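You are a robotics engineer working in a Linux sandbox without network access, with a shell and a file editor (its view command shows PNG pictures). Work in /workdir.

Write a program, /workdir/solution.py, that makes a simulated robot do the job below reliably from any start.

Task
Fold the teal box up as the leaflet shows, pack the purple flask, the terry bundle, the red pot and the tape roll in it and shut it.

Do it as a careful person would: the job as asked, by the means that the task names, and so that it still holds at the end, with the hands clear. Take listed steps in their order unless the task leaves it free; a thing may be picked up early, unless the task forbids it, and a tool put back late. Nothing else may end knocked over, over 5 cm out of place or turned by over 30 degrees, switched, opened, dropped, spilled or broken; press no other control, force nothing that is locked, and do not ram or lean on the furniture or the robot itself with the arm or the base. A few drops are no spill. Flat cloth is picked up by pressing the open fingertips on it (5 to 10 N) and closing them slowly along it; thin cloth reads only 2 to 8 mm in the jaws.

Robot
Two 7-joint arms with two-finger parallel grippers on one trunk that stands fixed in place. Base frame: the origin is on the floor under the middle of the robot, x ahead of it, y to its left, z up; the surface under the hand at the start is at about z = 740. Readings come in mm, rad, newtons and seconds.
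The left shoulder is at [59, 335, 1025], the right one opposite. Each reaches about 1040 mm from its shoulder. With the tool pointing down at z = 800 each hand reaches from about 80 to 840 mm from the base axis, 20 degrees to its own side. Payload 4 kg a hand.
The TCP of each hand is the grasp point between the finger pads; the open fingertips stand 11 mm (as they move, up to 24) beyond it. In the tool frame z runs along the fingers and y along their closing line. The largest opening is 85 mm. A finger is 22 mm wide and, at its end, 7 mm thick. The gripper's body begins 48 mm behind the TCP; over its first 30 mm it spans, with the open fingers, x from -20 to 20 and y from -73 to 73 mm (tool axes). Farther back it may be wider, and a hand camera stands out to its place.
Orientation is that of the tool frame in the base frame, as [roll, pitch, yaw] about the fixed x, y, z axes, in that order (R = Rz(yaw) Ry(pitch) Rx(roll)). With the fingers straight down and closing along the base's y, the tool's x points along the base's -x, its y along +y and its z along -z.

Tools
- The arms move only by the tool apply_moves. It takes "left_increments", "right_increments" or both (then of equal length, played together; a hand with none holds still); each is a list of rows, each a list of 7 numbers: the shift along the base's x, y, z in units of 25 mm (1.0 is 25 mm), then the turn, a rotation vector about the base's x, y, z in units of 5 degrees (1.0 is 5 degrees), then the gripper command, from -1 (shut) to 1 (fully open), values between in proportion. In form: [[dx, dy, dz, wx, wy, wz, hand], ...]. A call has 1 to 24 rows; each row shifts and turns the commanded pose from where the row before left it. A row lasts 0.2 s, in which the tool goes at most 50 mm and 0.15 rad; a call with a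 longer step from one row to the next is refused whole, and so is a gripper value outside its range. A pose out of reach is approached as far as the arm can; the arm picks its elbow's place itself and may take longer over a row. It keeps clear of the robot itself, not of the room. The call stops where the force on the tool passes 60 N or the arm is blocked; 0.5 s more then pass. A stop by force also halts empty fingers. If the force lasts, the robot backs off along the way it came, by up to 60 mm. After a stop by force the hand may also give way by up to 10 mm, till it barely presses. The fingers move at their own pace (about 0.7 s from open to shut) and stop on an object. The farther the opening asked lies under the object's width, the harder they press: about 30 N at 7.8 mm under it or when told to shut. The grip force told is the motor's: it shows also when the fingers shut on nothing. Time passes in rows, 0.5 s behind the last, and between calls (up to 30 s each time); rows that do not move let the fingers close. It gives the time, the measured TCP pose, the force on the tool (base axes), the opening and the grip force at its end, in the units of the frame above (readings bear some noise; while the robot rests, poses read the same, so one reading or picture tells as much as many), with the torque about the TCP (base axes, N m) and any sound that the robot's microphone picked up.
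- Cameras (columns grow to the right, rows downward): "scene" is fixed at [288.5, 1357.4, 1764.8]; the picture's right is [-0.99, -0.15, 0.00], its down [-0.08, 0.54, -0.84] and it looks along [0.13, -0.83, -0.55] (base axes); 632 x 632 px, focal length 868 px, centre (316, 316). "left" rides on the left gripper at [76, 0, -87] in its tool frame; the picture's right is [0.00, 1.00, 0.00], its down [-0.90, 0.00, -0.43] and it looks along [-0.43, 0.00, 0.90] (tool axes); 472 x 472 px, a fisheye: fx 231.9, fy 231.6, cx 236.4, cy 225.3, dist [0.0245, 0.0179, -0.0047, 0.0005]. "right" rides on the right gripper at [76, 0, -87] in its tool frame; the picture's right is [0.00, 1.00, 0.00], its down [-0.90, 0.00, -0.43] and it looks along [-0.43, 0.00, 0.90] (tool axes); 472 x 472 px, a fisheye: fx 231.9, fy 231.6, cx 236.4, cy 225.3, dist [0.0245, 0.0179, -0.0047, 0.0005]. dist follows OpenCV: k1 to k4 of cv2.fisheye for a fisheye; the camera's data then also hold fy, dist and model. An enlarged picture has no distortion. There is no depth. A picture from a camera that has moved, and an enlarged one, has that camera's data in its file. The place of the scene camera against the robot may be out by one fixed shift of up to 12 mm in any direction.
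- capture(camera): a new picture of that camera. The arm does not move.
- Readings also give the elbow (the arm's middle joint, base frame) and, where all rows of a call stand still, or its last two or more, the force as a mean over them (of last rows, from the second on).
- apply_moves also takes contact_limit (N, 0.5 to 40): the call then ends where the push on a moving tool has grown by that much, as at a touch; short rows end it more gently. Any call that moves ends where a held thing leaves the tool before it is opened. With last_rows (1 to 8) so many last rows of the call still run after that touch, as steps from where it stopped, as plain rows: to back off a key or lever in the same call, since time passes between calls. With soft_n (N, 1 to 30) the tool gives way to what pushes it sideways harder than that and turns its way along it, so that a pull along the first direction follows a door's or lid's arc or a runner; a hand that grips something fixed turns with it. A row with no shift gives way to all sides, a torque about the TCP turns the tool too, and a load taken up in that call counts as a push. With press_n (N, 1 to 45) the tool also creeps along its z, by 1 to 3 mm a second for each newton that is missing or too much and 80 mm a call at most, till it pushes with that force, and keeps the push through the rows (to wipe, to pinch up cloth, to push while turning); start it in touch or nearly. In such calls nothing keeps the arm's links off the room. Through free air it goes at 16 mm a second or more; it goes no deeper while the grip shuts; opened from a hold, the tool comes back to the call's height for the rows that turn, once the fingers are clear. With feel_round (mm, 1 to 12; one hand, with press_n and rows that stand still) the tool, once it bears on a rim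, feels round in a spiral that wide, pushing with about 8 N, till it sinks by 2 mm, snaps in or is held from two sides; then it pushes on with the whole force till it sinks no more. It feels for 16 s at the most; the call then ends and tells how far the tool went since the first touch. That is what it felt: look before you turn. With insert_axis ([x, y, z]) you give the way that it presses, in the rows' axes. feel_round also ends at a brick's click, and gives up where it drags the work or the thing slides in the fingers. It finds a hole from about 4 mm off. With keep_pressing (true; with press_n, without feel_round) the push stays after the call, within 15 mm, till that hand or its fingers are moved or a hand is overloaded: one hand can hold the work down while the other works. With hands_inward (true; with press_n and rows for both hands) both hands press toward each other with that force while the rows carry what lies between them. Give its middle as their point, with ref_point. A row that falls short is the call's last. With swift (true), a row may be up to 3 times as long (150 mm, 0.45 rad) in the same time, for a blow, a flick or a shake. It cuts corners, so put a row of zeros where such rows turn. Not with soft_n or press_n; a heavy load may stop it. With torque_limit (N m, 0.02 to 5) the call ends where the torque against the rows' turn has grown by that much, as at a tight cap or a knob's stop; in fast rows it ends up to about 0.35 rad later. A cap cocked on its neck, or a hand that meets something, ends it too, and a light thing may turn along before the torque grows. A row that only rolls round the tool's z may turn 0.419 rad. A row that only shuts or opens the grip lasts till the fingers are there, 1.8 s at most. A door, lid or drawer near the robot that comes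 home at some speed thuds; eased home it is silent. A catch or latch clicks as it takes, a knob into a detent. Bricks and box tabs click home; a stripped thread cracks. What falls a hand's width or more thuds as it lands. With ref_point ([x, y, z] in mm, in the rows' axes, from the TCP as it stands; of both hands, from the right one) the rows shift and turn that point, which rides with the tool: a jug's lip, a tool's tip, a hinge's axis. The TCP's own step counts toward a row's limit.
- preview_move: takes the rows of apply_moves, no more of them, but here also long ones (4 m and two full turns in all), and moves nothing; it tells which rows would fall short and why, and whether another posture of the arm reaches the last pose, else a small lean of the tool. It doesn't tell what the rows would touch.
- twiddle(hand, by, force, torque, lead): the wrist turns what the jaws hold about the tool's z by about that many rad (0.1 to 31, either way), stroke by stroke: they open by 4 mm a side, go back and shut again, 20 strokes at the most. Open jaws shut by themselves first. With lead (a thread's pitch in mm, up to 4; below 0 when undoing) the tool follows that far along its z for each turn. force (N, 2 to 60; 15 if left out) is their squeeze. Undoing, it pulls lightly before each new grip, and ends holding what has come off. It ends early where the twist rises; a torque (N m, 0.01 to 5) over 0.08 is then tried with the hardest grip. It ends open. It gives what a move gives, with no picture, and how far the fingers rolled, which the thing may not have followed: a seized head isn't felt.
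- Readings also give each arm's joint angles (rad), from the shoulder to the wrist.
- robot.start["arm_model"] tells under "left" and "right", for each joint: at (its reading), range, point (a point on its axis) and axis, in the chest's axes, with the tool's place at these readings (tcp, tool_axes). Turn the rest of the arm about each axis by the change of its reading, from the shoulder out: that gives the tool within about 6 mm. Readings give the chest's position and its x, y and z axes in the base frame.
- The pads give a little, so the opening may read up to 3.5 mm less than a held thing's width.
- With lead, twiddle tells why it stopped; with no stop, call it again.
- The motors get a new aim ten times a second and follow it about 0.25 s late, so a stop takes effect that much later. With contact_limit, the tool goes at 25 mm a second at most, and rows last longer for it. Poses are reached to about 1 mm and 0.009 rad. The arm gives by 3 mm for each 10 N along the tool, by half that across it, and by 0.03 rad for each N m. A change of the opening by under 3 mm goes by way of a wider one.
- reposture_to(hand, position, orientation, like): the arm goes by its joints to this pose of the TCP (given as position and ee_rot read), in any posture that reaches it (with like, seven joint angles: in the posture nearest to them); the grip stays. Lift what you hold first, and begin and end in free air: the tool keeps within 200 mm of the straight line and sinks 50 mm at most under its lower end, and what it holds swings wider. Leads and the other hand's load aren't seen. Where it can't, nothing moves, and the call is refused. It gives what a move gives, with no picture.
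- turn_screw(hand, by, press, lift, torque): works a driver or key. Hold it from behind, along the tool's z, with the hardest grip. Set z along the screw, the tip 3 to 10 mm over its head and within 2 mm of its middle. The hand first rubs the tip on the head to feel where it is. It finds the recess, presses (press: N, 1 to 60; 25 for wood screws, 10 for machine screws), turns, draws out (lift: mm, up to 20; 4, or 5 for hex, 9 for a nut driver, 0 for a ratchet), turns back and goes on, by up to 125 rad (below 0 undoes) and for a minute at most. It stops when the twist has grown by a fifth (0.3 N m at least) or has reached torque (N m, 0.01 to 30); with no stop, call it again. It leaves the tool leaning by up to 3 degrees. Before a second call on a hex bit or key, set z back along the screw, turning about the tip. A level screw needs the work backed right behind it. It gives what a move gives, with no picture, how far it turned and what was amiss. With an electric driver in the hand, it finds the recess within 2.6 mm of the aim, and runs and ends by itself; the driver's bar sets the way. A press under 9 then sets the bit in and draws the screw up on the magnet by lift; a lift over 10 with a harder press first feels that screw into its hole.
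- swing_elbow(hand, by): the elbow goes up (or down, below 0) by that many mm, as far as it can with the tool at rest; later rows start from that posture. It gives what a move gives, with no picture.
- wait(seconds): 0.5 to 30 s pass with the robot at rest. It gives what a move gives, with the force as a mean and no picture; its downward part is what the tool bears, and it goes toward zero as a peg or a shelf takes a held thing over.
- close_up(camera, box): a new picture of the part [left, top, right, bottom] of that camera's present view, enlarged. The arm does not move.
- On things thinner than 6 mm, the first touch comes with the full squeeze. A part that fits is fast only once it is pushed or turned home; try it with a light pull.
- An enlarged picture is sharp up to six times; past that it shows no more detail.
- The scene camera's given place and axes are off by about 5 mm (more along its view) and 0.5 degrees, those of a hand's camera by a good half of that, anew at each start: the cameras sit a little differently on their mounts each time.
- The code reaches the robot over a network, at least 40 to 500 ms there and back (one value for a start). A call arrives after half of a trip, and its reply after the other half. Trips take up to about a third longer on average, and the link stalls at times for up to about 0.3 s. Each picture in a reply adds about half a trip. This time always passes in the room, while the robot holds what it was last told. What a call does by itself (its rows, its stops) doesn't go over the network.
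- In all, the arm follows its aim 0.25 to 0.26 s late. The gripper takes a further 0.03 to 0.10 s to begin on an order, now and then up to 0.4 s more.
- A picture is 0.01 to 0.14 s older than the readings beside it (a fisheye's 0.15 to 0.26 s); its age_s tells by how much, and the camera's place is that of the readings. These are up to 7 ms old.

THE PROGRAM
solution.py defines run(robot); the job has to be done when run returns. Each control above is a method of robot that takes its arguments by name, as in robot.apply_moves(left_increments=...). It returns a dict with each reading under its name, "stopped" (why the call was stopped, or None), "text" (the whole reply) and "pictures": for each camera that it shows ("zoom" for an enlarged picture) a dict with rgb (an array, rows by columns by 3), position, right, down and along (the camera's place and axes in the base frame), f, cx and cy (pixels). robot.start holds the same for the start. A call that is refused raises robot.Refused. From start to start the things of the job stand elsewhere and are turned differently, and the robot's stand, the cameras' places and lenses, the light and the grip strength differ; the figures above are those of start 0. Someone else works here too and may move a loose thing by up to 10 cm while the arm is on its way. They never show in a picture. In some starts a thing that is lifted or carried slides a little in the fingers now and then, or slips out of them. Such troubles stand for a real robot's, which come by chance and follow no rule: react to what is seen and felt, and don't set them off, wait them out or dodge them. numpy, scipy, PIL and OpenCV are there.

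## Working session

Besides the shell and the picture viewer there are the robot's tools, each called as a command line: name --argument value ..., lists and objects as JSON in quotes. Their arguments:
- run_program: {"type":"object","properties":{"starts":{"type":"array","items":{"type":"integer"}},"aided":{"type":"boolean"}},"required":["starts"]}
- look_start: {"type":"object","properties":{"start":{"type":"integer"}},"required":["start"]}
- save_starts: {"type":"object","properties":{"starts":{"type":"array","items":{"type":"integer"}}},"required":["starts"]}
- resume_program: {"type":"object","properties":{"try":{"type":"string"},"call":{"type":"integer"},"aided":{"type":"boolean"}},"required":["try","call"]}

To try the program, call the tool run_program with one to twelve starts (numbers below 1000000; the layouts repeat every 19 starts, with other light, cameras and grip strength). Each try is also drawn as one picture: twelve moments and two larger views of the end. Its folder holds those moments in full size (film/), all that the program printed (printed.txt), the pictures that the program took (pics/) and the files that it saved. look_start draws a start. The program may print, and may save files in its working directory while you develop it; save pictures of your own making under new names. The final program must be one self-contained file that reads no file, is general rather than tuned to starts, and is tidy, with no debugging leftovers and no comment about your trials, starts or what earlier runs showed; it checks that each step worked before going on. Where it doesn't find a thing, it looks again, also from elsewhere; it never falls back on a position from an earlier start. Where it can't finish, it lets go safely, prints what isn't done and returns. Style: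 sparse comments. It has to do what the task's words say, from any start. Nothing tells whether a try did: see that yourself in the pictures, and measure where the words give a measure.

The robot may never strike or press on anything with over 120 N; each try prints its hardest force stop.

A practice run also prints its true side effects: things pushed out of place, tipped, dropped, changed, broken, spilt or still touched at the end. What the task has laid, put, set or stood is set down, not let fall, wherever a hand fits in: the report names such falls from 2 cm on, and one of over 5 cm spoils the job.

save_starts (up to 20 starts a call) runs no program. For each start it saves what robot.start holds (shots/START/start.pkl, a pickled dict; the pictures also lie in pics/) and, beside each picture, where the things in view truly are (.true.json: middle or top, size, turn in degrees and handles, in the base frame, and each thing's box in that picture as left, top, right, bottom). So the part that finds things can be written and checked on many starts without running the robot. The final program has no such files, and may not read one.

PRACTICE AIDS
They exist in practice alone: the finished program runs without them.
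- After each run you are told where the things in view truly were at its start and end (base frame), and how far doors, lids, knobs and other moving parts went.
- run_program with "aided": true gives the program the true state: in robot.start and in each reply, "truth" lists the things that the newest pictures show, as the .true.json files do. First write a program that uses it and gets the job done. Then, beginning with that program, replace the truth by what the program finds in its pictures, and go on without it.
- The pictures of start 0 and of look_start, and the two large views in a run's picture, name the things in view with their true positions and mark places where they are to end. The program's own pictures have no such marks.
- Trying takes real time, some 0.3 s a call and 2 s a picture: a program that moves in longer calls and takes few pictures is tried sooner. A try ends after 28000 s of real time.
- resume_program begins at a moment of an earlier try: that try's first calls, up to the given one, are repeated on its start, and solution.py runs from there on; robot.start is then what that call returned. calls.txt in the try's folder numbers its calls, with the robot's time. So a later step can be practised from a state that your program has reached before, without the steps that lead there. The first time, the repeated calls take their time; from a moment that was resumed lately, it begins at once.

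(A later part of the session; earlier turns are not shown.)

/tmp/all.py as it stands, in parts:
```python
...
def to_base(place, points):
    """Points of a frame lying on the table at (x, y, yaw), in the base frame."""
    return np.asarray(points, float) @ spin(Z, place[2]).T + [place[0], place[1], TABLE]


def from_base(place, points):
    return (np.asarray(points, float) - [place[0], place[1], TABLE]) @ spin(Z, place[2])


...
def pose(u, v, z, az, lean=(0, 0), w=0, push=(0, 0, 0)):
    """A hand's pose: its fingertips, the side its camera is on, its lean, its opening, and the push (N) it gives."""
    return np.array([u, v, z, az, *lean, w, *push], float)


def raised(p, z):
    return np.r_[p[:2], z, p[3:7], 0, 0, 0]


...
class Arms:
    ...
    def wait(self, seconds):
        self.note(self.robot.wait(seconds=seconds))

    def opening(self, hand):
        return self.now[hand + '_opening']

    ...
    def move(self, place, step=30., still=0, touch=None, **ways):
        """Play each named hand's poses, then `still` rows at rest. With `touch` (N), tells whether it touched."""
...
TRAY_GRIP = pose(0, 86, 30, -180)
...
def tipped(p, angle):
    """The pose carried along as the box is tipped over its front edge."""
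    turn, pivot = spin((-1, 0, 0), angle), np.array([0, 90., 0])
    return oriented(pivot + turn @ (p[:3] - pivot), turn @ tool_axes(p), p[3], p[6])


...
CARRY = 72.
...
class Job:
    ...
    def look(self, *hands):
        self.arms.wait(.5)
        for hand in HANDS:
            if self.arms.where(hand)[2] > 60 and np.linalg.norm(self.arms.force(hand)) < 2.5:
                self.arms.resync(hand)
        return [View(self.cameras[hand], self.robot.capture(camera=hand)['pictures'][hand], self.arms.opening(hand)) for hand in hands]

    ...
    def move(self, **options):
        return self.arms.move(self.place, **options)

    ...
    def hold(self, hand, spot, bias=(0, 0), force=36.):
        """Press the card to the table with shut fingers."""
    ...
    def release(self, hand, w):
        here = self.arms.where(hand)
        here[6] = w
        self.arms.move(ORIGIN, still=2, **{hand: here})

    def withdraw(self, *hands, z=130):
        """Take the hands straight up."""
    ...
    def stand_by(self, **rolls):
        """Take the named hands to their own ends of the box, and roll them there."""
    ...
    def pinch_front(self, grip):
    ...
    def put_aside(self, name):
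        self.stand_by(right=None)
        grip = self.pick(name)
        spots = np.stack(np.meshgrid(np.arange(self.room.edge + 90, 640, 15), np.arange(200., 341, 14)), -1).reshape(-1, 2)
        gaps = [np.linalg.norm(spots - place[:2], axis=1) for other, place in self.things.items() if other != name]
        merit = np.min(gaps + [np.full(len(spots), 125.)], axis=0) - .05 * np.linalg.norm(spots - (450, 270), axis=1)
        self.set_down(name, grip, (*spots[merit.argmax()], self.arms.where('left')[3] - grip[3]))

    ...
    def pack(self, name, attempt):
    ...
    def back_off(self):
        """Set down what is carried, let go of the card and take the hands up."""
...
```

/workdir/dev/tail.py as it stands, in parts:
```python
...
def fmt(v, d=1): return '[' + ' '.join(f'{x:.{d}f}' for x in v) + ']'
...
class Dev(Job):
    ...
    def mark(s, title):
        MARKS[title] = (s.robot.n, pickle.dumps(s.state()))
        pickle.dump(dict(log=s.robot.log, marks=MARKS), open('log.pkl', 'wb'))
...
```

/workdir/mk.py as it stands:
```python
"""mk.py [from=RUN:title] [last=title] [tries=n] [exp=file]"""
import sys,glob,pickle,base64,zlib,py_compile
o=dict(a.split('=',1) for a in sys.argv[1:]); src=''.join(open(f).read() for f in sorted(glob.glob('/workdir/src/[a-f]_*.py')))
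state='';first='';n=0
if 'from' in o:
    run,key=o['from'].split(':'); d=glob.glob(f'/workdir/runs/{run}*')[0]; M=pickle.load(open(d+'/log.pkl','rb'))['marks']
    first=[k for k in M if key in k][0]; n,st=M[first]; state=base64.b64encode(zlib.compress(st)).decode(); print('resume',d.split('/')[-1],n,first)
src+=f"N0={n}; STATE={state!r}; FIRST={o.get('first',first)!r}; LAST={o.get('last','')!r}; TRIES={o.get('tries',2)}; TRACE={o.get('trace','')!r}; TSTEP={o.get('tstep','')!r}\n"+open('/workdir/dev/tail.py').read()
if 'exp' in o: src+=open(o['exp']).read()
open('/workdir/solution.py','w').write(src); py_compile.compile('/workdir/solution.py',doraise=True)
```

run_program --starts '[190,191,193,194,195,198,199]'

```text
start 190: the program ran to its end; ended at 839 s after 360 calls; force stops 0; side effects: none; picture: runs/052_start190/film.png
truly, at the start (base frame, mm): teal box middle [414.0, -186.0, 741.0], turned -176.0 degrees; purple flask middle [436.0, 111.0, 753.0], turned 8.0 degrees; teal box inside top [414.0, -187.0, 743.0], turned -176.0 degrees; terry bundle middle [442.0, 252.0, 754.0], turned 179.0 degrees; red pot middle [566.0, 131.0, 752.0], turned 152.0 degrees; tape roll middle [775.0, 137.0, 749.0], turned 11.0 degrees; teal box left side middle [524.0, -177.0, 741.0], turned to 0.0 degrees (shut 90.0, open 0.0); teal box left back ear middle [532.0, -291.0, 741.0], turned to 0.0 degrees (shut 90.0, open 0.0); teal box left front ear middle [515.0, -63.0, 741.0], turned to -0.0 degrees (shut 90.0, open 0.0); teal box back wall middle [423.0, -300.0, 741.0], turned to -0.0 degrees (shut 90.0, open 0.0); teal box front wall middle [406.0, -71.0, 741.0], turned to -0.0 degrees (shut 90.0, open 0.0); teal box wall top middle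 [403.0, -42.0, 741.0], turned to -0.0 degrees (shut 90.0, open 0.0); leaflet middle [784.0, -146.0, 873.0], turned -105.0 degrees; teal box inner wall middle [401.0, -14.0, 741.0], turned to -0.0 degrees (shut 90.0, open 0.0); teal box right side middle [305.0, -194.0, 741.0], turned to -0.0 degrees (shut 90.0, open 0.0); teal box left lid wing middle [530.0, -405.0, 741.0], turned to 0.0 degrees (shut 90.0, open 0.0)
truly, at the end (base frame, mm): teal box wall top middle [427.0, -38.0, 793.0], turned to 81.7 degrees (shut 90.0, open 0.0); teal box inner wall middle [426.0, -41.0, 768.0], turned to 97.4 degrees (shut 90.0, open 0.0); teal box front wall middle [427.0, -34.0, 767.0], turned to 89.5 degrees (shut 90.0, open 0.0); teal box lid flap middle [426.0, -46.0, 767.0], turned to 85.8 degrees (shut 90.0, open 0.0); teal box lid middle [415.0, -130.0, 790.0], turned to 94.0 degrees (shut 90.0, open 0.0); teal box right lid wing middle [335.0, -117.0, 770.0], turned to 87.9 degrees (shut 90.0, open 0.0); teal box right side middle [332.0, -112.0, 767.0], turned to 89.6 degrees (shut 90.0, open 0.0); teal box left lid wing middle [494.0, -138.0, 770.0], turned to 87.9 degrees (shut 90.0, open 0.0); teal box left side middle [499.0, -134.0, 767.0], turned to 89.5 degrees (shut 90.0, open 0.0); teal box back wall middle [403.0, -212.0, 767.0], turned to 87.6 degrees (shut 90.0, open 0.0)
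truly, parts that move: teal box left side turns from 90 (shut) to 0 (open) degrees: 0 at the start, 0 to 143.4 on the way, 89.5 at the end; teal box left back ear turns from 90 (shut) to 0 (open) degrees: 0 at the start, -20.2 to 166.4 on the way, 89.4 at the end; teal box left front ear turns from 90 (shut) to 0 (open) degrees: -0 at the start, -20.2 to 165.8 on the way, 89.6 at the end; teal box back wall turns from 90 (shut) to 0 (open) degrees: -0 at the start, -0.5 to 90.5 on the way, 87.6 at the end; teal box front wall turns from 90 (shut) to 0 (open) degrees: -0 at the start, -0 to 90.6 on the way, 89.5 at the end; teal box wall top turns from 90 (shut) to 0 (open) degrees: -0 at the start, -0.3 to 97.7 on the way, 81.7 at the end; teal box inner wall turns from 90 (shut) to 0 (open) degrees: -0 at the start, -1.2 to 109.7 on the way, 97.4 at the end; teal box right side turns from 90 (shut) to 0 (open) degrees: -0 at the start, -0.1 to 145.1 on the way, 89.6 at the end
The box is folded, packed and shut.

start 191: the program ran to its end; ended at 827 s after 382 calls; force stops 0; side effects: none; picture: runs/052_start191/film.png
truly, at the start (base frame, mm): teal box middle [490.0, -245.0, 741.0], turned 166.0 degrees; purple flask middle [408.0, 144.0, 753.0], turned 73.0 degrees; teal box inside top [490.0, -246.0, 743.0], turned 166.0 degrees; terry bundle middle [545.0, 170.0, 754.0], turned 85.0 degrees; red pot middle [750.0, 55.0, 752.0], turned -137.0 degrees; tape roll middle [549.0, 10.0, 749.0], turned 143.0 degrees; teal box front wall middle [519.0, -134.0, 741.0], turned to -0.0 degrees (shut 90.0, open 0.0); teal box wall top middle [526.0, -106.0, 741.0], turned to -0.0 degrees (shut 90.0, open 0.0); teal box inner wall middle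 [533.0, -78.0, 741.0], turned to 0.0 degrees (shut 90.0, open 0.0); teal box left front ear middle [625.0, -161.0, 741.0], turned to -0.0 degrees (shut 90.0, open 0.0); teal box left side middle [597.0, -272.0, 741.0], turned to 0.0 degrees (shut 90.0, open 0.0); teal box right front ear middle [413.0, -106.0, 741.0], turned to -0.0 degrees (shut 90.0, open 0.0); teal box right side middle [384.0, -218.0, 741.0], turned to 0.0 degrees (shut 90.0, open 0.0); teal box back wall middle [462.0, -356.0, 741.0], turned to -0.0 degrees (shut 90.0, open 0.0); teal box left back ear middle [568.0, -383.0, 741.0], turned to 0.0 degrees (shut 90.0, open 0.0); teal box right back ear middle [356.0, -328.0, 741.0], turned to 0.0 degrees (shut 90.0, open 0.0)
truly, at the end (base frame, mm): teal box wall top middle [443.0, -58.0, 793.0], turned to 81.7 degrees (shut 90.0, open 0.0); teal box inner wall middle [443.0, -62.0, 768.0], turned to 97.4 degrees (shut 90.0, open 0.0); teal box front wall middle [444.0, -55.0, 767.0], turned to 89.5 degrees (shut 90.0, open 0.0); teal box lid flap middle [442.0, -65.0, 768.0], turned to 88.8 degrees (shut 90.0, open 0.0); teal box lid middle [425.0, -147.0, 791.0], turned to 91.3 degrees (shut 90.0, open 0.0); teal box right lid wing middle [347.0, -129.0, 771.0], turned to 87.9 degrees (shut 90.0, open 0.0); teal box right side middle [344.0, -126.0, 767.0], turned to 89.3 degrees (shut 90.0, open 0.0); teal box left lid wing middle [505.0, -160.0, 771.0], turned to 87.9 degrees (shut 90.0, open 0.0); teal box left side middle [509.0, -159.0, 767.0], turned to 89.3 degrees (shut 90.0, open 0.0); teal box back wall middle [409.0, -230.0, 767.0], turned to 89.8 degrees (shut 90.0, open 0.0)
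truly, parts that move: teal box front wall turns from 90 (shut) to 0 (open) degrees: -0 at the start, -0 to 90.7 on the way, 89.5 at the end; teal box wall top turns from 90 (shut) to 0 (open) degrees: -0 at the start, -1 to 97.5 on the way, 81.7 at the end; teal box inner wall turns from 90 (shut) to 0 (open) degrees: 0 at the start, -1 to 110.1 on the way, 97.4 at the end; teal box left front ear turns from 90 (shut) to 0 (open) degrees: -0 at the start, -19.5 to 163.9 on the way, 89.6 at the end; teal box left side turns from 90 (shut) to 0 (open) degrees: 0 at the start, 0 to 143.1 on the way, 89.3 at the end; teal box right front ear turns from 90 (shut) to 0 (open) degrees: -0 at the start, -22.2 to 163.1 on the way, 89.6 at the end; teal box right side turns from 90 (shut) to 0 (open) degrees: 0 at the start, 0 to 144.1 on the way, 89.3 at the end; teal box back wall turns from 90 (shut) to 0 (open) degrees: -0 at the start, -0.4 to 90.5 on the way, 89.8 at the end
The box is folded, packed and shut.

start 193: the program ran to its end; ended at 758 s after 364 calls; force stops 0; side effects: none; picture: runs/052_start193/film.png
truly, at the start (base frame, mm): teal box middle [550.0, -269.0, 741.0], turned 138.0 degrees; purple flask middle [682.0, 113.0, 753.0], turned 28.0 degrees; teal box inside top [549.0, -270.0, 743.0], turned 138.0 degrees; terry bundle middle [544.0, 75.0, 754.0], turned 12.0 degrees; red pot middle [562.0, -18.0, 752.0], turned 38.0 degrees; tape roll middle [432.0, 130.0, 749.0], turned -147.0 degrees; teal box right side middle [468.0, -195.0, 741.0], turned to 0.0 degrees (shut 90.0, open 0.0); teal box right back ear middle [392.0, -280.0, 741.0], turned to 0.0 degrees (shut 90.0, open 0.0); teal box back wall middle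 [473.0, -354.0, 741.0], turned to -0.0 degrees (shut 90.0, open 0.0); teal box right front ear middle [546.0, -110.0, 741.0], turned to -0.0 degrees (shut 90.0, open 0.0); teal box front wall middle [627.0, -184.0, 741.0], turned to -0.0 degrees (shut 90.0, open 0.0); teal box left side middle [631.0, -342.0, 741.0], turned to -0.0 degrees (shut 90.0, open 0.0); teal box wall top middle [646.0, -162.0, 741.0], turned to -0.0 degrees (shut 90.0, open 0.0); teal box left back ear middle [554.0, -427.0, 741.0], turned to 0.0 degrees (shut 90.0, open 0.0); teal box right lid wing middle [323.0, -371.0, 741.0], turned to 0.0 degrees (shut 90.0, open 0.0); teal box lid middle [399.0, -435.0, 741.0], turned to -0.0 degrees (shut 90.0, open 0.0)
truly, at the end (base frame, mm): teal box wall top middle [491.0, -24.0, 793.0], turned to 80.7 degrees (shut 90.0, open 0.0); teal box inner wall middle [491.0, -28.0, 768.0], turned to 98.4 degrees (shut 90.0, open 0.0); teal box front wall middle [492.0, -21.0, 767.0], turned to 89.5 degrees (shut 90.0, open 0.0); teal box lid flap middle [490.0, -31.0, 768.0], turned to 89.3 degrees (shut 90.0, open 0.0); teal box lid middle [473.0, -113.0, 791.0], turned to 91.0 degrees (shut 90.0, open 0.0); teal box right lid wing middle [395.0, -94.0, 771.0], turned to 87.9 degrees (shut 90.0, open 0.0); teal box right side middle [392.0, -92.0, 767.0], turned to 89.3 degrees (shut 90.0, open 0.0); teal box left lid wing middle [553.0, -126.0, 771.0], turned to 87.9 degrees (shut 90.0, open 0.0); teal box left side middle [557.0, -125.0, 767.0], turned to 89.3 degrees (shut 90.0, open 0.0); teal box back wall middle [457.0, -195.0, 767.0], turned to 90.3 degrees (shut 90.0, open 0.0)
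truly, parts that move: teal box right side turns from 90 (shut) to 0 (open) degrees: 0 at the start, 0 to 144.6 on the way, 89.3 at the end; teal box right back ear turns from 90 (shut) to 0 (open) degrees: 0 at the start, -23.6 to 167.7 on the way, 89.8 at the end; teal box back wall turns from 90 (shut) to 0 (open) degrees: -0 at the start, -0.2 to 90.5 on the way, 90.3 at the end; teal box right front ear turns from 90 (shut) to 0 (open) degrees: -0 at the start, -23.6 to 168.7 on the way, 89.6 at the end; teal box front wall turns from 90 (shut) to 0 (open) degrees: -0 at the start, -0 to 90.6 on the way, 89.5 at the end; teal box left side turns from 90 (shut) to 0 (open) degrees: -0 at the start, -0 to 143.8 on the way, 89.3 at the end; teal box wall top turns from 90 (shut) to 0 (open) degrees: -0 at the start, -0.3 to 97.9 on the way, 80.7 at the end; teal box left back ear turns from 90 (shut) to 0 (open) degrees: 0 at the start, -21.3 to 170.1 on the way, 89.8 at the end
The box is folded, packed and shut.

start 194: the program ran to its end; ended at 801 s after 364 calls; force stops 0; side effects: none; picture: runs/052_start194/film.png
truly, at the start (base frame, mm): teal box middle [535.0, -121.0, 741.0], turned 180.0 degrees; purple flask middle [366.0, 135.0, 753.0], turned 46.0 degrees; teal box inside top [535.0, -122.0, 743.0], turned 180.0 degrees; terry bundle middle [474.0, 153.0, 754.0], turned 172.0 degrees; red pot middle [519.0, 247.0, 752.0], turned -52.0 degrees; tape roll middle [415.0, 252.0, 749.0], turned 116.0 degrees; teal box right front ear middle [426.0, -5.0, 741.0], turned to -0.0 degrees (shut 90.0, open 0.0); teal box right side middle [425.0, -120.0, 741.0], turned to 0.0 degrees (shut 90.0, open 0.0); teal box front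 wall middle [535.0, -6.0, 741.0], turned to -0.0 degrees (shut 90.0, open 0.0); teal box wall top middle [536.0, 23.0, 741.0], turned to -0.0 degrees (shut 90.0, open 0.0); teal box inner wall middle [536.0, 52.0, 741.0], turned to -0.0 degrees (shut 90.0, open 0.0); teal box right back ear middle [424.0, -234.0, 741.0], turned to 0.0 degrees (shut 90.0, open 0.0); teal box left front ear middle [645.0, -6.0, 741.0], turned to -0.0 degrees (shut 90.0, open 0.0); teal box back wall middle [534.0, -235.0, 741.0], turned to -0.0 degrees (shut 90.0, open 0.0); teal box left side middle [644.0, -121.0, 741.0], turned to 0.0 degrees (shut 90.0, open 0.0); teal box left back ear middle [643.0, -236.0, 741.0], turned to 0.0 degrees (shut 90.0, open 0.0)
truly, at the end (base frame, mm): teal box wall top middle [454.0, 32.0, 793.0], turned to 78.9 degrees (shut 90.0, open 0.0); teal box inner wall middle [454.0, 28.0, 769.0], turned to 100.1 degrees (shut 90.0, open 0.0); teal box front wall middle [454.0, 35.0, 767.0], turned to 89.6 degrees (shut 90.0, open 0.0); teal box lid flap middle [454.0, 24.0, 768.0], turned to 87.9 degrees (shut 90.0, open 0.0); teal box lid middle [448.0, -60.0, 791.0], turned to 92.2 degrees (shut 90.0, open 0.0); teal box right lid wing middle [368.0, -51.0, 771.0], turned to 87.9 degrees (shut 90.0, open 0.0); teal box right side middle [365.0, -48.0, 767.0], turned to 89.4 degrees (shut 90.0, open 0.0); teal box left lid wing middle [529.0, -62.0, 771.0], turned to 87.9 degrees (shut 90.0, open 0.0); teal box left side middle [533.0, -59.0, 767.0], turned to 89.4 degrees (shut 90.0, open 0.0); teal box back wall middle [443.0, -143.0, 767.0], turned to 89.2 degrees (shut 90.0, open 0.0)
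truly, parts that move: teal box right front ear turns from 90 (shut) to 0 (open) degrees: -0 at the start, -27.9 to 165.8 on the way, 89.6 at the end; teal box right side turns from 90 (shut) to 0 (open) degrees: 0 at the start, 0 to 146.6 on the way, 89.4 at the end; teal box front wall turns from 90 (shut) to 0 (open) degrees: -0 at the start, -0 to 90.8 on the way, 89.6 at the end; teal box wall top turns from 90 (shut) to 0 (open) degrees: -0 at the start, -0.9 to 95.9 on the way, 78.9 at the end; teal box inner wall turns from 90 (shut) to 0 (open) degrees: -0 at the start, -1.4 to 109.8 on the way, 100.1 at the end; teal box right back ear turns from 90 (shut) to 0 (open) degrees: 0 at the start, -27.9 to 163.5 on the way, 90 at the end; teal box left front ear turns from 90 (shut) to 0 (open) degrees: -0 at the start, -17.4 to 164.1 on the way, 89.6 at the end; teal box back wall turns from 90 (shut) to 0 (open) degrees: -0 at the start, -0.2 to 90.5 on the way, 89.2 at the end
Trouble with "pack the terry bundle": the fingers met something beside the terry bundle
The box is folded, packed and shut.

start 195: the program ran to its end; ended at 817 s after 400 calls; force stops 0; side effects: none; picture: runs/052_start195/film.png
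truly, at the start (base frame, mm): teal box middle [433.0, -179.0, 741.0], turned 168.0 degrees; purple flask middle [395.0, 160.0, 753.0], turned 9.0 degrees; teal box inside top [432.0, -180.0, 743.0], turned 168.0 degrees; terry bundle middle [531.0, 292.0, 754.0], turned -31.0 degrees; red pot middle [445.0, 83.0, 752.0], turned 166.0 degrees; tape roll middle [569.0, 190.0, 749.0], turned 38.0 degrees; leaflet middle [682.0, -230.0, 873.0], turned -91.0 degrees; teal box left side middle [540.0, -202.0, 741.0], turned to 0.0 degrees (shut 90.0, open 0.0); teal box left back ear middle [515.0, -314.0, 741.0], turned to 0.0 degrees (shut 90.0, open 0.0); teal box back wall middle [408.0, -291.0, 741.0], turned to -0.0 degrees (shut 90.0, open 0.0); teal box left front ear middle [565.0, -90.0, 741.0], turned to -0.0 degrees (shut 90.0, open 0.0); teal box front wall middle [458.0, -67.0, 741.0], turned to -0.0 degrees (shut 90.0, open 0.0); teal box right side middle [326.0, -155.0, 741.0], turned to 0.0 degrees (shut 90.0, open 0.0); teal box wall top middle [464.0, -38.0, 741.0], turned to -0.0 degrees (shut 90.0, open 0.0); teal box left lid wing middle [481.0, -422.0, 741.0], turned to 0.0 degrees (shut 90.0, open 0.0); teal box right back ear middle [301.0, -267.0, 741.0], turned to 0.0 degrees (shut 90.0, open 0.0)
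truly, at the end (base frame, mm): teal box wall top middle [379.0, -73.0, 793.0], turned to 80.5 degrees (shut 90.0, open 0.0); teal box inner wall middle [379.0, -76.0, 768.0], turned to 98.6 degrees (shut 90.0, open 0.0); teal box front wall middle [380.0, -69.0, 767.0], turned to 89.5 degrees (shut 90.0, open 0.0); teal box lid flap middle [379.0, -80.0, 767.0], turned to 88.8 degrees (shut 90.0, open 0.0); teal box lid middle [367.0, -163.0, 790.0], turned to 91.5 degrees (shut 90.0, open 0.0); teal box right lid wing middle [288.0, -149.0, 770.0], turned to 87.9 degrees (shut 90.0, open 0.0); teal box right side middle [285.0, -147.0, 767.0], turned to 89.4 degrees (shut 90.0, open 0.0); teal box left lid wing middle [447.0, -171.0, 770.0], turned to 87.9 degrees (shut 90.0, open 0.0); teal box left side middle [452.0, -169.0, 767.0], turned to 89.4 degrees (shut 90.0, open 0.0); teal box back wall middle [356.0, -246.0, 767.0], turned to 90.2 degrees (shut 90.0, open 0.0); leaflet middle [682.0, -230.0, 873.0], turned -91.0 degrees
truly, parts that move: teal box left side turns from 90 (shut) to 0 (open) degrees: 0 at the start, 0 to 143.6 on the way, 89.4 at the end; teal box left back ear turns from 90 (shut) to 0 (open) degrees: 0 at the start, -20.8 to 164.5 on the way, 89.7 at the end; teal box back wall turns from 90 (shut) to 0 (open) degrees: -0 at the start, -0.2 to 90.5 on the way, 90.2 at the end; teal box left front ear turns from 90 (shut) to 0 (open) degrees: -0 at the start, -20.8 to 165.6 on the way, 89.6 at the end; teal box front wall turns from 90 (shut) to 0 (open) degrees: -0 at the start, -0 to 90.7 on the way, 89.5 at the end; teal box right side turns from 90 (shut) to 0 (open) degrees: 0 at the start, 0 to 144 on the way, 89.4 at the end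; teal box wall top turns from 90 (shut) to 0 (open) degrees: -0 at the start, -0.1 to 97.8 on the way, 80.5 at the end; teal box left lid wing turns from 90 (shut) to 0 (open) degrees: 0 at the start, 0 to 142.3 on the way, 87.9 at the end
Trouble with "pack the tape roll": the tape roll is not between the fingers
Trouble with "pack the tape roll": the tape roll has slipped out of the fingers
The box is folded, packed and shut.

start 198: the program ran to its end; ended at 781 s after 363 calls; force stops 0; side effects: none; picture: runs/052_start198/film.png
truly, at the start (base frame, mm): teal box middle [589.0, -224.0, 741.0], turned 179.0 degrees; purple flask middle [453.0, 89.0, 753.0], turned 0.0 degrees; teal box inside top [589.0, -226.0, 743.0], turned 179.0 degrees; terry bundle middle [660.0, 188.0, 754.0], turned -59.0 degrees; red pot middle [733.0, 27.0, 752.0], turned -146.0 degrees; tape roll middle [578.0, 72.0, 749.0], turned -33.0 degrees; teal box right side middle [479.0, -223.0, 741.0], turned to 0.0 degrees (shut 90.0, open 0.0); teal box right back ear middle [478.0, -338.0, 741.0], turned to 0.0 degrees (shut 90.0, open 0.0); teal box back wall middle [588.0, -339.0, 741.0], turned to -0.0 degrees (shut 90.0, open 0.0); teal box right front ear middle [480.0, -108.0, 741.0], turned to -0.0 degrees (shut 90.0, open 0.0); teal box front wall middle [590.0, -109.0, 741.0], turned to -0.0 degrees (shut 90.0, open 0.0); teal box right lid wing middle [487.0, -451.0, 741.0], turned to 0.0 degrees (shut 90.0, open 0.0); teal box wall top middle [590.0, -81.0, 741.0], turned to -0.0 degrees (shut 90.0, open 0.0); teal box lid middle [587.0, -449.0, 741.0], turned to 0.0 degrees (shut 90.0, open 0.0); teal box left side middle [699.0, -225.0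, 741.0], turned to 0.0 degrees (shut 90.0, open 0.0); teal box inner wall middle [590.0, -52.0, 741.0], turned to 0.0 degrees (shut 90.0, open 0.0)
truly, at the end (base frame, mm): teal box wall top middle [493.0, -20.0, 793.0], turned to 76.6 degrees (shut 90.0, open 0.0); teal box inner wall middle [492.0, -24.0, 769.0], turned to 102.4 degrees (shut 90.0, open 0.0); teal box front wall middle [494.0, -17.0, 767.0], turned to 89.6 degrees (shut 90.0, open 0.0); teal box lid flap middle [491.0, -28.0, 768.0], turned to 87.8 degrees (shut 90.0, open 0.0); teal box lid middle [474.0, -111.0, 791.0], turned to 92.2 degrees (shut 90.0, open 0.0); teal box right lid wing middle [396.0, -91.0, 771.0], turned to 87.9 degrees (shut 90.0, open 0.0); teal box right side middle [393.0, -88.0, 767.0], turned to 89.3 degrees (shut 90.0, open 0.0); teal box left lid wing middle [554.0, -124.0, 771.0], turned to 87.9 degrees (shut 90.0, open 0.0); teal box left side middle [558.0, -122.0, 767.0], turned to 89.4 degrees (shut 90.0, open 0.0); teal box back wall middle [457.0, -192.0, 767.0], turned to 88.8 degrees (shut 90.0, open 0.0)
truly, parts that move: teal box right side turns from 90 (shut) to 0 (open) degrees: 0 at the start, 0 to 142.5 on the way, 89.3 at the end; teal box right back ear turns from 90 (shut) to 0 (open) degrees: 0 at the start, -17.8 to 165.7 on the way, 89.5 at the end; teal box back wall turns from 90 (shut) to 0 (open) degrees: -0 at the start, -0.4 to 90.5 on the way, 88.8 at the end; teal box right front ear turns from 90 (shut) to 0 (open) degrees: -0 at the start, -17.9 to 164.1 on the way, 89.6 at the end; teal box front wall turns from 90 (shut) to 0 (open) degrees: -0 at the start, -0 to 91 on the way, 89.6 at the end; teal box right lid wing turns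 from 90 (shut) to 0 (open) degrees: 0 at the start, 0 to 142 on the way, 87.9 at the end; teal box wall top turns from 90 (shut) to 0 (open) degrees: -0 at the start, -0.1 to 91.7 on the way, 76.6 at the end; teal box lid turns from 90 (shut) to 0 (open) degrees: 0 at the start, -2.9 to 92.2 on the way, 92.2 at the end
The box is folded, packed and shut.

start 199: the program ran to its end; ended at 762 s after 349 calls; force stops 0; side effects: none; picture: runs/052_start199/film.png
truly, at the start (base frame, mm): teal box middle [606.0, -106.0, 741.0], turned 144.0 degrees; purple flask middle [569.0, 243.0, 753.0], turned 97.0 degrees; teal box inside top [605.0, -107.0, 743.0], turned 144.0 degrees; terry bundle middle [419.0, 152.0, 754.0], turned 73.0 degrees; red pot middle [545.0, 142.0, 752.0], turned 88.0 degrees; tape roll middle [720.0, 209.0, 749.0], turned 140.0 degrees; teal box back wall middle [538.0, -199.0, 741.0], turned to -0.0 degrees (shut 90.0, open 0.0); teal box right back ear middle [450.0, -134.0, 741.0], turned to 0.0 degrees (shut 90.0, open 0.0); teal box lid middle [474.0, -287.0, 741.0], turned to 0.0 degrees (shut 90.0, open 0.0); teal box right lid wing middle [391.0, -231.0, 741.0], turned to 0.0 degrees (shut 90.0, open 0.0); teal box left back ear middle [627.0, -263.0, 741.0], turned to 0.0 degrees (shut 90.0, open 0.0); teal box left lid wing middle [552.0, -348.0, 741.0], turned to 0.0 degrees (shut 90.0, open 0.0); teal box right side middle [517.0, -41.0, 741.0], turned to 0.0 degrees (shut 90.0, open 0.0); teal box left side middle [695.0, -171.0, 741.0], turned to 0.0 degrees (shut 90.0, open 0.0); teal box lid flap middle [412.0, -372.0, 741.0], turned to 0.0 degrees (shut 90.0, open 0.0); teal box front wall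 middle [674.0, -13.0, 741.0], turned to -0.0 degrees (shut 90.0, open 0.0)
truly, at the end (base frame, mm): teal box wall top middle [481.0, 10.0, 793.0], turned to 80.7 degrees (shut 90.0, open 0.0); teal box inner wall middle [481.0, 6.0, 768.0], turned to 98.4 degrees (shut 90.0, open 0.0); teal box front wall middle [482.0, 13.0, 767.0], turned to 89.5 degrees (shut 90.0, open 0.0); teal box lid flap middle [480.0, 2.0, 768.0], turned to 86.7 degrees (shut 90.0, open 0.0); teal box lid middle [469.0, -82.0, 791.0], turned to 93.1 degrees (shut 90.0, open 0.0); teal box right lid wing middle [390.0, -69.0, 771.0], turned to 87.9 degrees (shut 90.0, open 0.0); teal box right side middle [386.0, -65.0, 767.0], turned to 89.4 degrees (shut 90.0, open 0.0); teal box left lid wing middle [549.0, -90.0, 771.0], turned to 87.9 degrees (shut 90.0, open 0.0); teal box left side middle [553.0, -87.0, 767.0], turned to 89.4 degrees (shut 90.0, open 0.0); teal box back wall middle [458.0, -165.0, 767.0], turned to 88.0 degrees (shut 90.0, open 0.0)
truly, parts that move: teal box back wall turns from 90 (shut) to 0 (open) degrees: -0 at the start, -0.2 to 90.5 on the way, 88 at the end; teal box right back ear turns from 90 (shut) to 0 (open) degrees: 0 at the start, -23.6 to 165.1 on the way, 89.7 at the end; teal box lid turns from 90 (shut) to 0 (open) degrees: 0 at the start, -3.4 to 93.1 on the way, 93.1 at the end; teal box right lid wing turns from 90 (shut) to 0 (open) degrees: 0 at the start, 0 to 142.2 on the way, 87.9 at the end; teal box left back ear turns from 90 (shut) to 0 (open) degrees: 0 at the start, -24.6 to 164.8 on the way, 89.5 at the end; teal box left lid wing turns from 90 (shut) to 0 (open) degrees: 0 at the start, -0.1 to 142.9 on the way, 87.9 at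 the end; teal box right side turns from 90 (shut) to 0 (open) degrees: 0 at the start, 0 to 144.6 on the way, 89.4 at the end; teal box left side turns from 90 (shut) to 0 (open) degrees: 0 at the start, 0 to 145 on the way, 89.4 at the end
The box is folded, packed and shut.
```

```bash
cd /workdir; ls runs/052_start190/pics | tail -12; cat > inside.py <<'E'
import sys,glob,json,numpy as np
from PIL import Image, ImageDraw
ims=[]
for d in sorted(sum((glob.glob(f'runs/{r}*') for r in sys.argv[1:]),[])):
    P=sorted(glob.glob(d+'/pics/*_left.png'))
    row=Image.new('RGB',(600,300))
    for i,p in enumerate((P[-3],P[-1])): row.paste(Image.open(p).crop((60,20,412,372)).resize((300,300)),(300*i,0))
    ImageDraw.Draw(row).text((4,4),d[5:],fill='yellow'); ims.append(row)
W=Image.new('RGB',(1200,300*((len(ims)+1)//2)))
for i,r in enumerate(ims): W.paste(r,(600*(i%2),300*(i//2)))
W.save('/tmp/inside.png')
E
python3 inside.py 052
```

```text
368_left.json
368_left.png
381_left.json
381_left.png
386_left.json
386_left.png
387_right.json
387_right.png
407_left.json
407_left.png
408_right.json
408_right.png
```

View /tmp/inside.png

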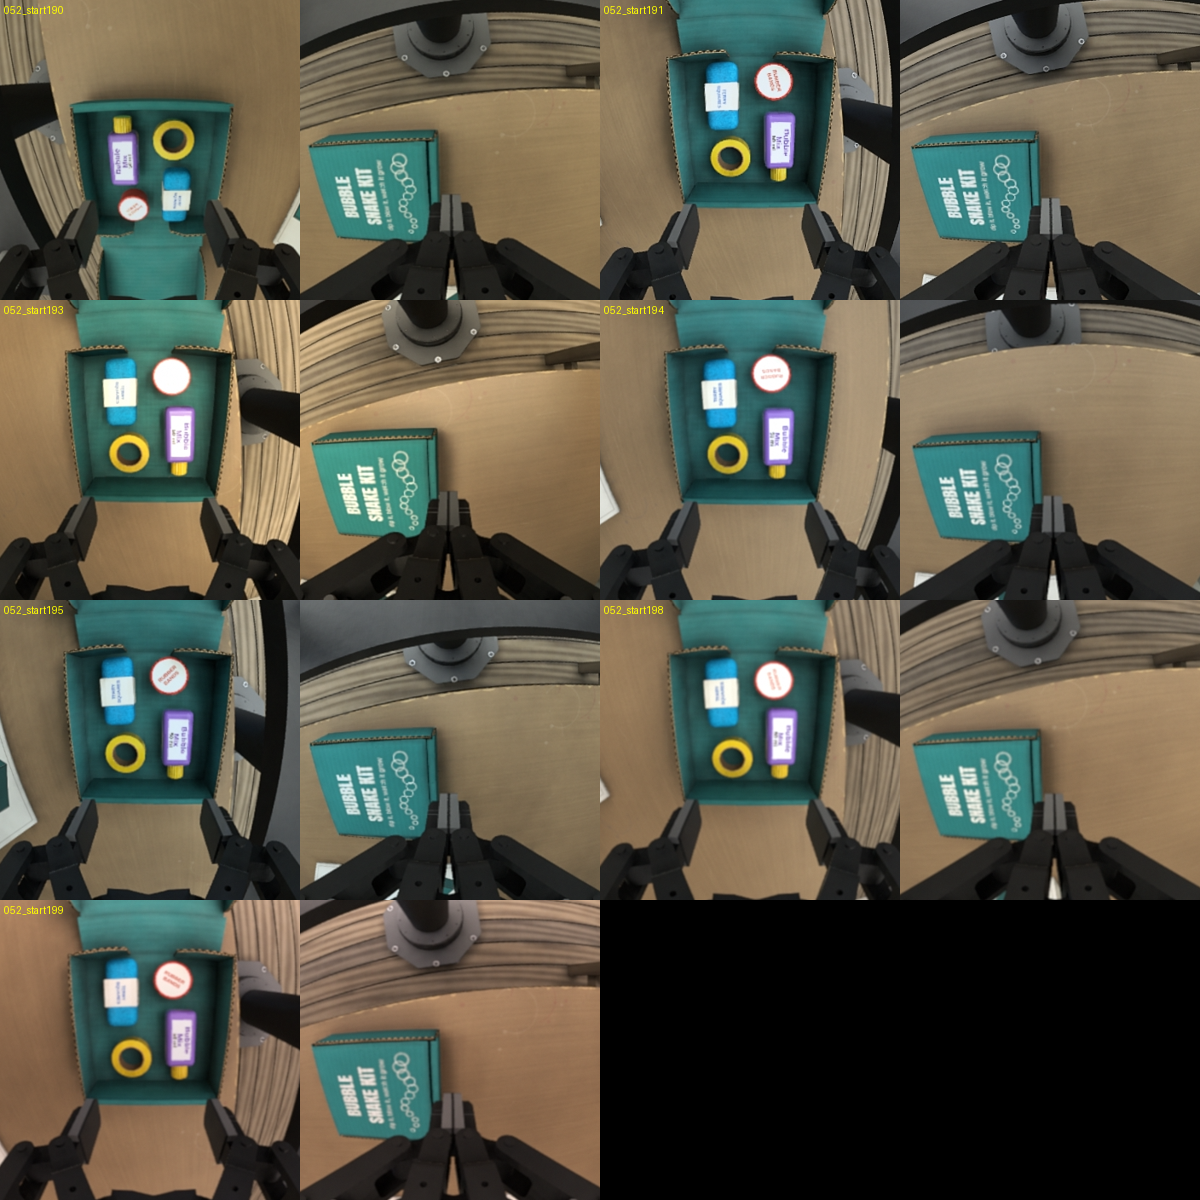

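```bash
cd /workdir && cat > strip.py <<'E'
import sys,glob,json,numpy as np
from PIL import Image, ImageDraw
d=glob.glob(f'runs/{sys.argv[1]}*')[0]; P=sorted(glob.glob(d+'/pics/*_left.png'))[int(sys.argv[2]):int(sys.argv[3]) or None]
W=Image.new('RGB',(1200,300*((len(P)+3)//4)))
for i,p in enumerate(P):
    im=Image.open(p).resize((300,300)); ImageDraw.Draw(im).text((4,4),p.split('/')[-1],fill='yellow'); W.paste(im,(300*(i%4),300*(i//4)))
W.save(sys.argv[4] if len(sys.argv)>4 else '/tmp/strip.png')
E
python3 strip.py 052_start195 -11 -2 /tmp/a.png; python3 strip.py 052_start194 -12 -4 /tmp/b.png; python3 -c "
from PIL import Image
a=Image.open('/tmp/a.png');b=Image.open('/tmp/b.png');W=Image.new('RGB',(1200,a.height+b.height));W.paste(a,(0,0));W.paste(b,(0,a.height));W.save('/tmp/strip.png')"
```

```text
(no output)
```

View /tmp/strip.png

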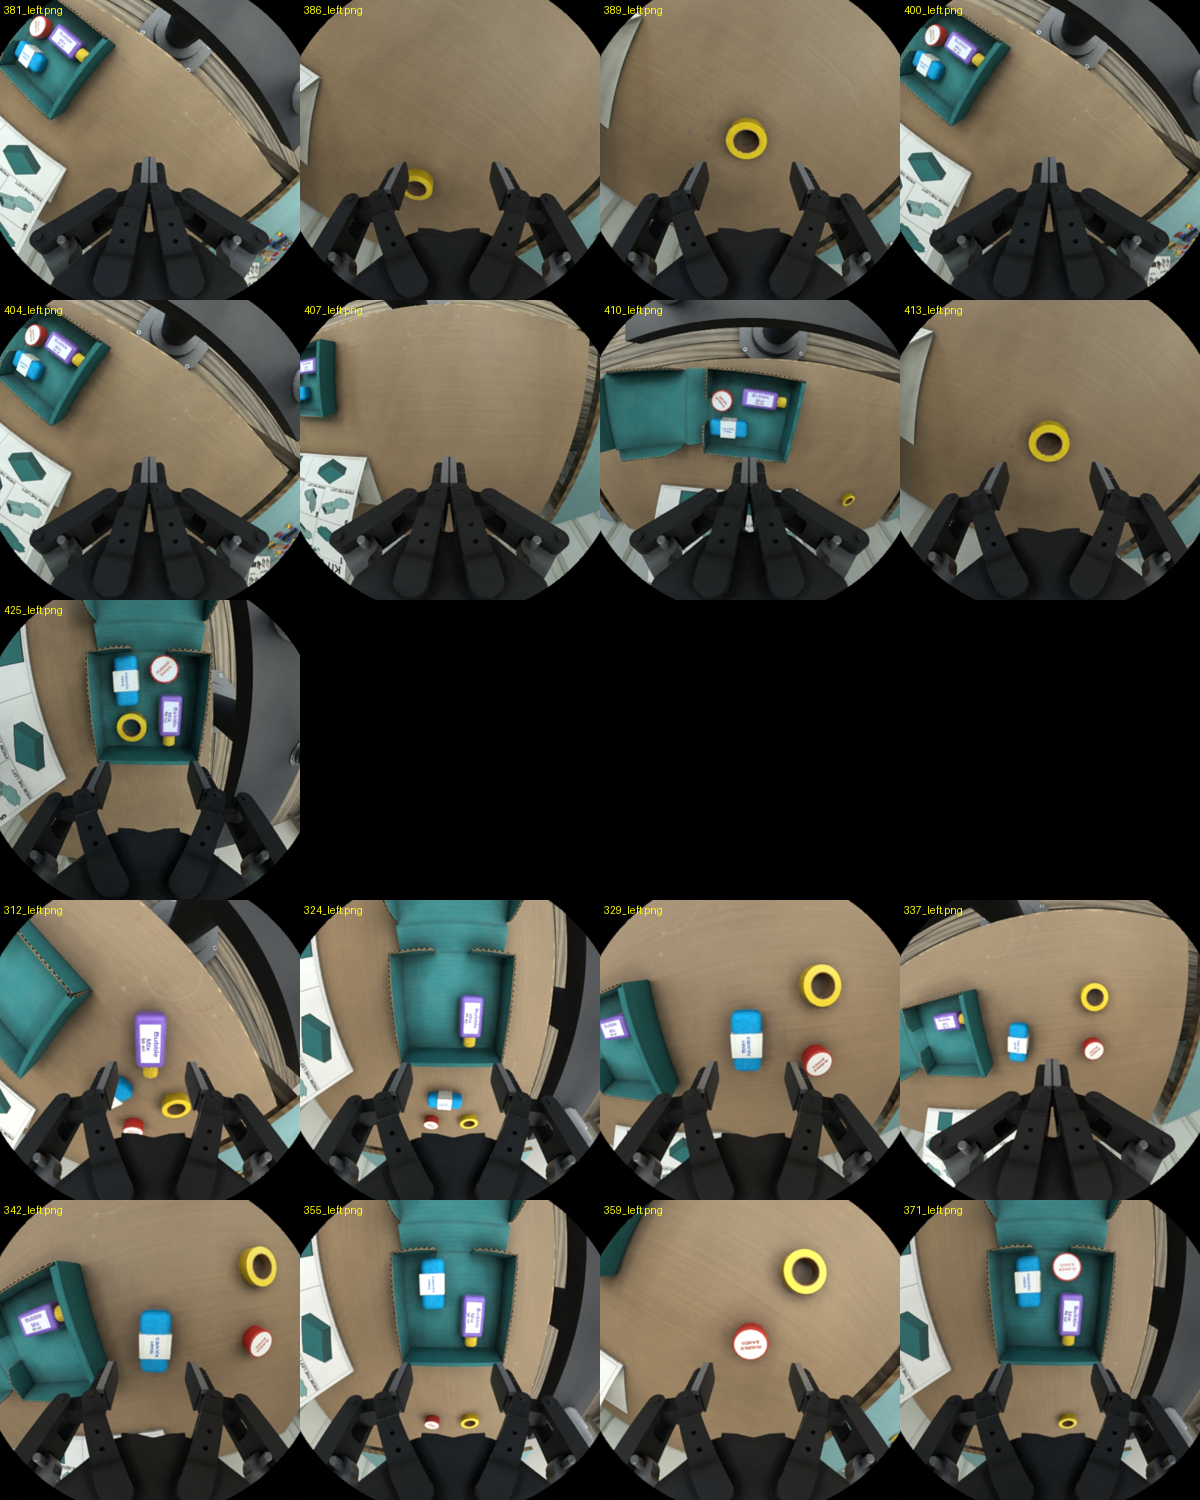

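```bash
cd /workdir && cat > dev/x_top.py <<'E'

def experiment(j):
    def show(tag):
        j.robot.new = {}; j.look('left', 'right'); T = j.robot.new
        print(tag, *(f"{n}={T[n]['now']:.1f}" for n in ('front wall', 'wall top', 'inner wall') if n in T))
    def pinch():
        j.stand_by(left=TRAY_GRIP[3], right=None); j.pinch_front(TRAY_GRIP); j.holding['left'] = TRAY_GRIP; show(' pinched')
        j.move(left=[tipped(TRAY_GRIP, a) for a in (0, 9, 18, 27, 18, 9, 0)], still=2)
        j.withdraw('left'); show(' after pinch')
    show('start'); pinch()
    for force, secs in ((20, .5), (32, .5), (32, 12), (44, 12)):
        j.stand_by(left=-180, right=None)
        j.hold('left', pose(0, 86, 55, -180), force=force); j.arms.wait(secs); show(f'pressing {force} {secs} F{j.arms.force("left")[2]:.0f}')
        j.withdraw('left'); show(' after press'); pinch()
E
python3 mk.py from='051_start16:back wall' exp=dev/x_top.py
```

```text
resume 051_start16 190 raise the back wall
```

resume_program --try "051_start16" --call 190 --aided true

```text
start 16: the program ran to its end; ended at 581 s after 126 calls; force stops 0; side effects: none; picture: runs/053_start16/film.png
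truly, at the start (base frame, mm): teal box middle [475.0, -134.0, 741.0], turned 162.0 degrees; purple flask middle [482.0, 163.0, 753.0], turned -54.0 degrees; teal box inside top [475.0, -135.0, 743.0], turned 162.0 degrees; terry bundle middle [360.0, 98.0, 754.0], turned -3.0 degrees; red pot middle [655.0, 31.0, 752.0], turned 46.0 degrees; tape roll middle [574.0, 193.0, 749.0], turned 5.0 degrees; teal box right side middle [371.0, -100.0, 741.0], turned to 0.0 degrees (shut 90.0, open 0.0); teal box back wall middle [440.0, -243.0, 741.0], turned to -0.0 degrees (shut 90.0, open 0.0); teal box right back ear middle [336.0, -208.0, 741.0], turned to 0.0 degrees (shut 90.0, open 0.0); teal box inner wall middle [528.0, 30.0, 741.0], turned to -0.0 degrees (shut 90.0, open 0.0); teal box left side middle [579.0, -167.0, 741.0], turned to -0.0 degrees (shut 90.0, open 0.0); teal box wall top middle [519.0, 3.0, 741.0], turned to -0.0 degrees (shut 90.0, open 0.0); teal box front wall middle [511.0, -24.0, 741.0], turned to -0.0 degrees (shut 90.0, open 0.0); teal box left back ear middle [544.0, -276.0, 741.0], turned to 0.0 degrees (shut 90.0, open 0.0); teal box right front ear middle [406.0, 10.0, 741.0], turned to -0.0 degrees (shut 90.0, open 0.0); teal box lid middle [406.0, -347.0, 741.0], turned to 0.0 degrees (shut 90.0, open 0.0)
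truly, at the end (base frame, mm): teal box middle [481.0, -159.0, 741.0], turned 174.0 degrees; purple flask middle [482.0, 163.0, 753.0], turned -54.0 degrees; teal box inside top [481.0, -160.0, 743.0], turned 174.0 degrees; terry bundle middle [360.0, 98.0, 754.0], turned -3.0 degrees; red pot middle [655.0, 31.0, 752.0], turned 46.0 degrees; tape roll middle [574.0, 193.0, 749.0], turned 5.0 degrees; teal box wall top middle [490.0, -73.0, 793.0], turned to 81.5 degrees (shut 90.0, open 0.0); teal box inner wall middle [489.0, -77.0, 768.0], turned to 97.6 degrees (shut 90.0, open 0.0); teal box front wall middle [490.0, -70.0, 767.0], turned to 89.5 degrees (shut 90.0, open 0.0); teal box right side middle [397.0, -150.0, 767.0], turned to 89.0 degrees (shut 90.0, open 0.0); teal box left side middle [565.0, -167.0, 767.0], turned to 89.0 degrees (shut 90.0, open 0.0); teal box lid flap middle [449.0, -486.0, 742.0], turned to 0.0 degrees (shut 90.0, open 0.0); teal box lid middle [459.0, -382.0, 742.0], turned to -0.0 degrees (shut 90.0, open 0.0); teal box left lid wing middle [558.0, -395.0, 742.0], turned to 0.1 degrees (shut 90.0, open 0.0); teal box right back ear middle [417.0, -240.0, 767.0], turned to 86.5 degrees (shut 90.0, open 0.0); teal box left back ear middle [528.0, -250.0, 767.0], turned to 88.7 degrees (shut 90.0, open 0.0)
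truly, parts that move: teal box right side turns from 90 (shut) to 0 (open) degrees: 0 at the start, 0 to 142.6 on the way, 89 at the end; teal box back wall turns from 90 (shut) to 0 (open) degrees: -0 at the start, -0.3 to 0.3 on the way, -0.2 at the end; teal box right back ear turns from 90 (shut) to 0 (open) degrees: 0 at the start, -17.9 to 165.8 on the way, 86.5 at the end; teal box inner wall turns from 90 (shut) to 0 (open) degrees: -0 at the start, -1 to 120 on the way, 97.6 at the end; teal box left side turns from 90 (shut) to 0 (open) degrees: -0 at the start, -0 to 141.4 on the way, 89 at the end; teal box wall top turns from 90 (shut) to 0 (open) degrees: -0 at the start, -1 to 85.5 on the way, 81.5 at the end; teal box front wall turns from 90 (shut) to 0 (open) degrees: -0 at the start, -0 to 90.9 on the way, 89.5 at the end; teal box left back ear turns from 90 (shut) to 0 (open) degrees: 0 at the start, -14.1 to 166.1 on the way, 88.7 at the end
start front wall=89.5 wall top=84.1 inner wall=95.1
 pinched front wall=89.6 wall top=83.9 inner wall=96.5
 after pinch front wall=89.5 wall top=82.1 inner wall=97.0
pressing 20 0.5 F18 front wall=89.5 wall top=82.2 inner wall=97.0
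 after press front wall=89.5 wall top=82.2 inner wall=97.0
 pinched front wall=89.6 wall top=82.1 inner wall=98.3
 after pinch front wall=89.5 wall top=80.4 inner wall=98.7
pressing 32 0.5 F28 front wall=90.5 wall top=81.0 inner wall=98.1
 after press front wall=89.5 wall top=81.1 inner wall=98.0
 pinched front wall=89.6 wall top=80.8 inner wall=99.6
 after pinch front wall=89.6 wall top=79.1 inner wall=100.0
pressing 32 12 F27 front wall=89.5 wall top=83.9 inner wall=95.3
 after press front wall=89.5 wall top=83.9 inner wall=95.3
 pinched front wall=89.6 wall top=83.6 inner wall=96.9
 after pinch front wall=89.5 wall top=81.3 inner wall=97.8
pressing 44 12 F31 front wall=90.5 wall top=83.4 inner wall=95.7
 after press front wall=89.5 wall top=83.5 inner wall=95.7
 pinched front wall=89.6 wall top=83.3 inner wall=97.2
 after pinch front wall=89.5 wall top=81.5 inner wall=97.6
end 316 580.5
```

```bash
cd /workdir && cat > dev/x_drop.py <<'E'

def experiment(j):
    drop = {}
    base_set = Job.set_down
    def set_down(name, grip, spot):
        if drop:
            u, v, turn = drop.pop('at'); where = (*to_base(j.place, (u, v, 0))[:2], spot[2] + turn)
            j.arms.move(where, left=raised(grip, grip[2] + CARRY), step=20)
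            j.release('left', j.arms.opening('left') + 10); j.arms.wait(.5); j.release('left', grip[6])
        return base_set(j, name, grip, spot)
    j.set_down = set_down
    def where(name):
        j.robot.new = {}; j.look('left', 'right'); T = j.robot.new
        if name in T: return f"{fmt(from_base(j.place, T[name]['centre']), 0)} yaw {T[name]['yaw'] - j.place[2]:.0f} tilt {T[name]['tilt']}"
    for name, cases in CASES:
        for k, case in enumerate(cases):
            if case: drop['at'] = case
            print(name, case, '@', j.robot.n); j.title = name; j.mark(f'{name} {k}')
            for attempt in range(5):
                try: j.pack(name, attempt); break
                except Trouble as e:
                    j.back_off(); print('  T', str(e)[:70], '@', j.robot.n, where(name))
            else: print('  FAILED'); return
            if k < len(cases) - 1: Job.put_aside(j, name)
E
cat > /tmp/c1.py <<'E'
CASES = [('purple flask', [(-34, 16, 0), (-30, 125, 70), (-34, 55, 40)]), ('terry bundle', [(34, -39, 0), (20, 45, 50)]), ('red pot', [(-24, -56, 0), (0, 80, 0), (-30, 10, 0)]), ('tape roll', [(27, 40, 0), (20, 95, 0), (20, 70, 0)])]
E
cat /tmp/c1.py dev/x_drop.py > /tmp/x.py; python3 mk.py from='051_start14:purple' exp=/tmp/x.py
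```

```text
resume 051_start14 250 pack the purple flask
```

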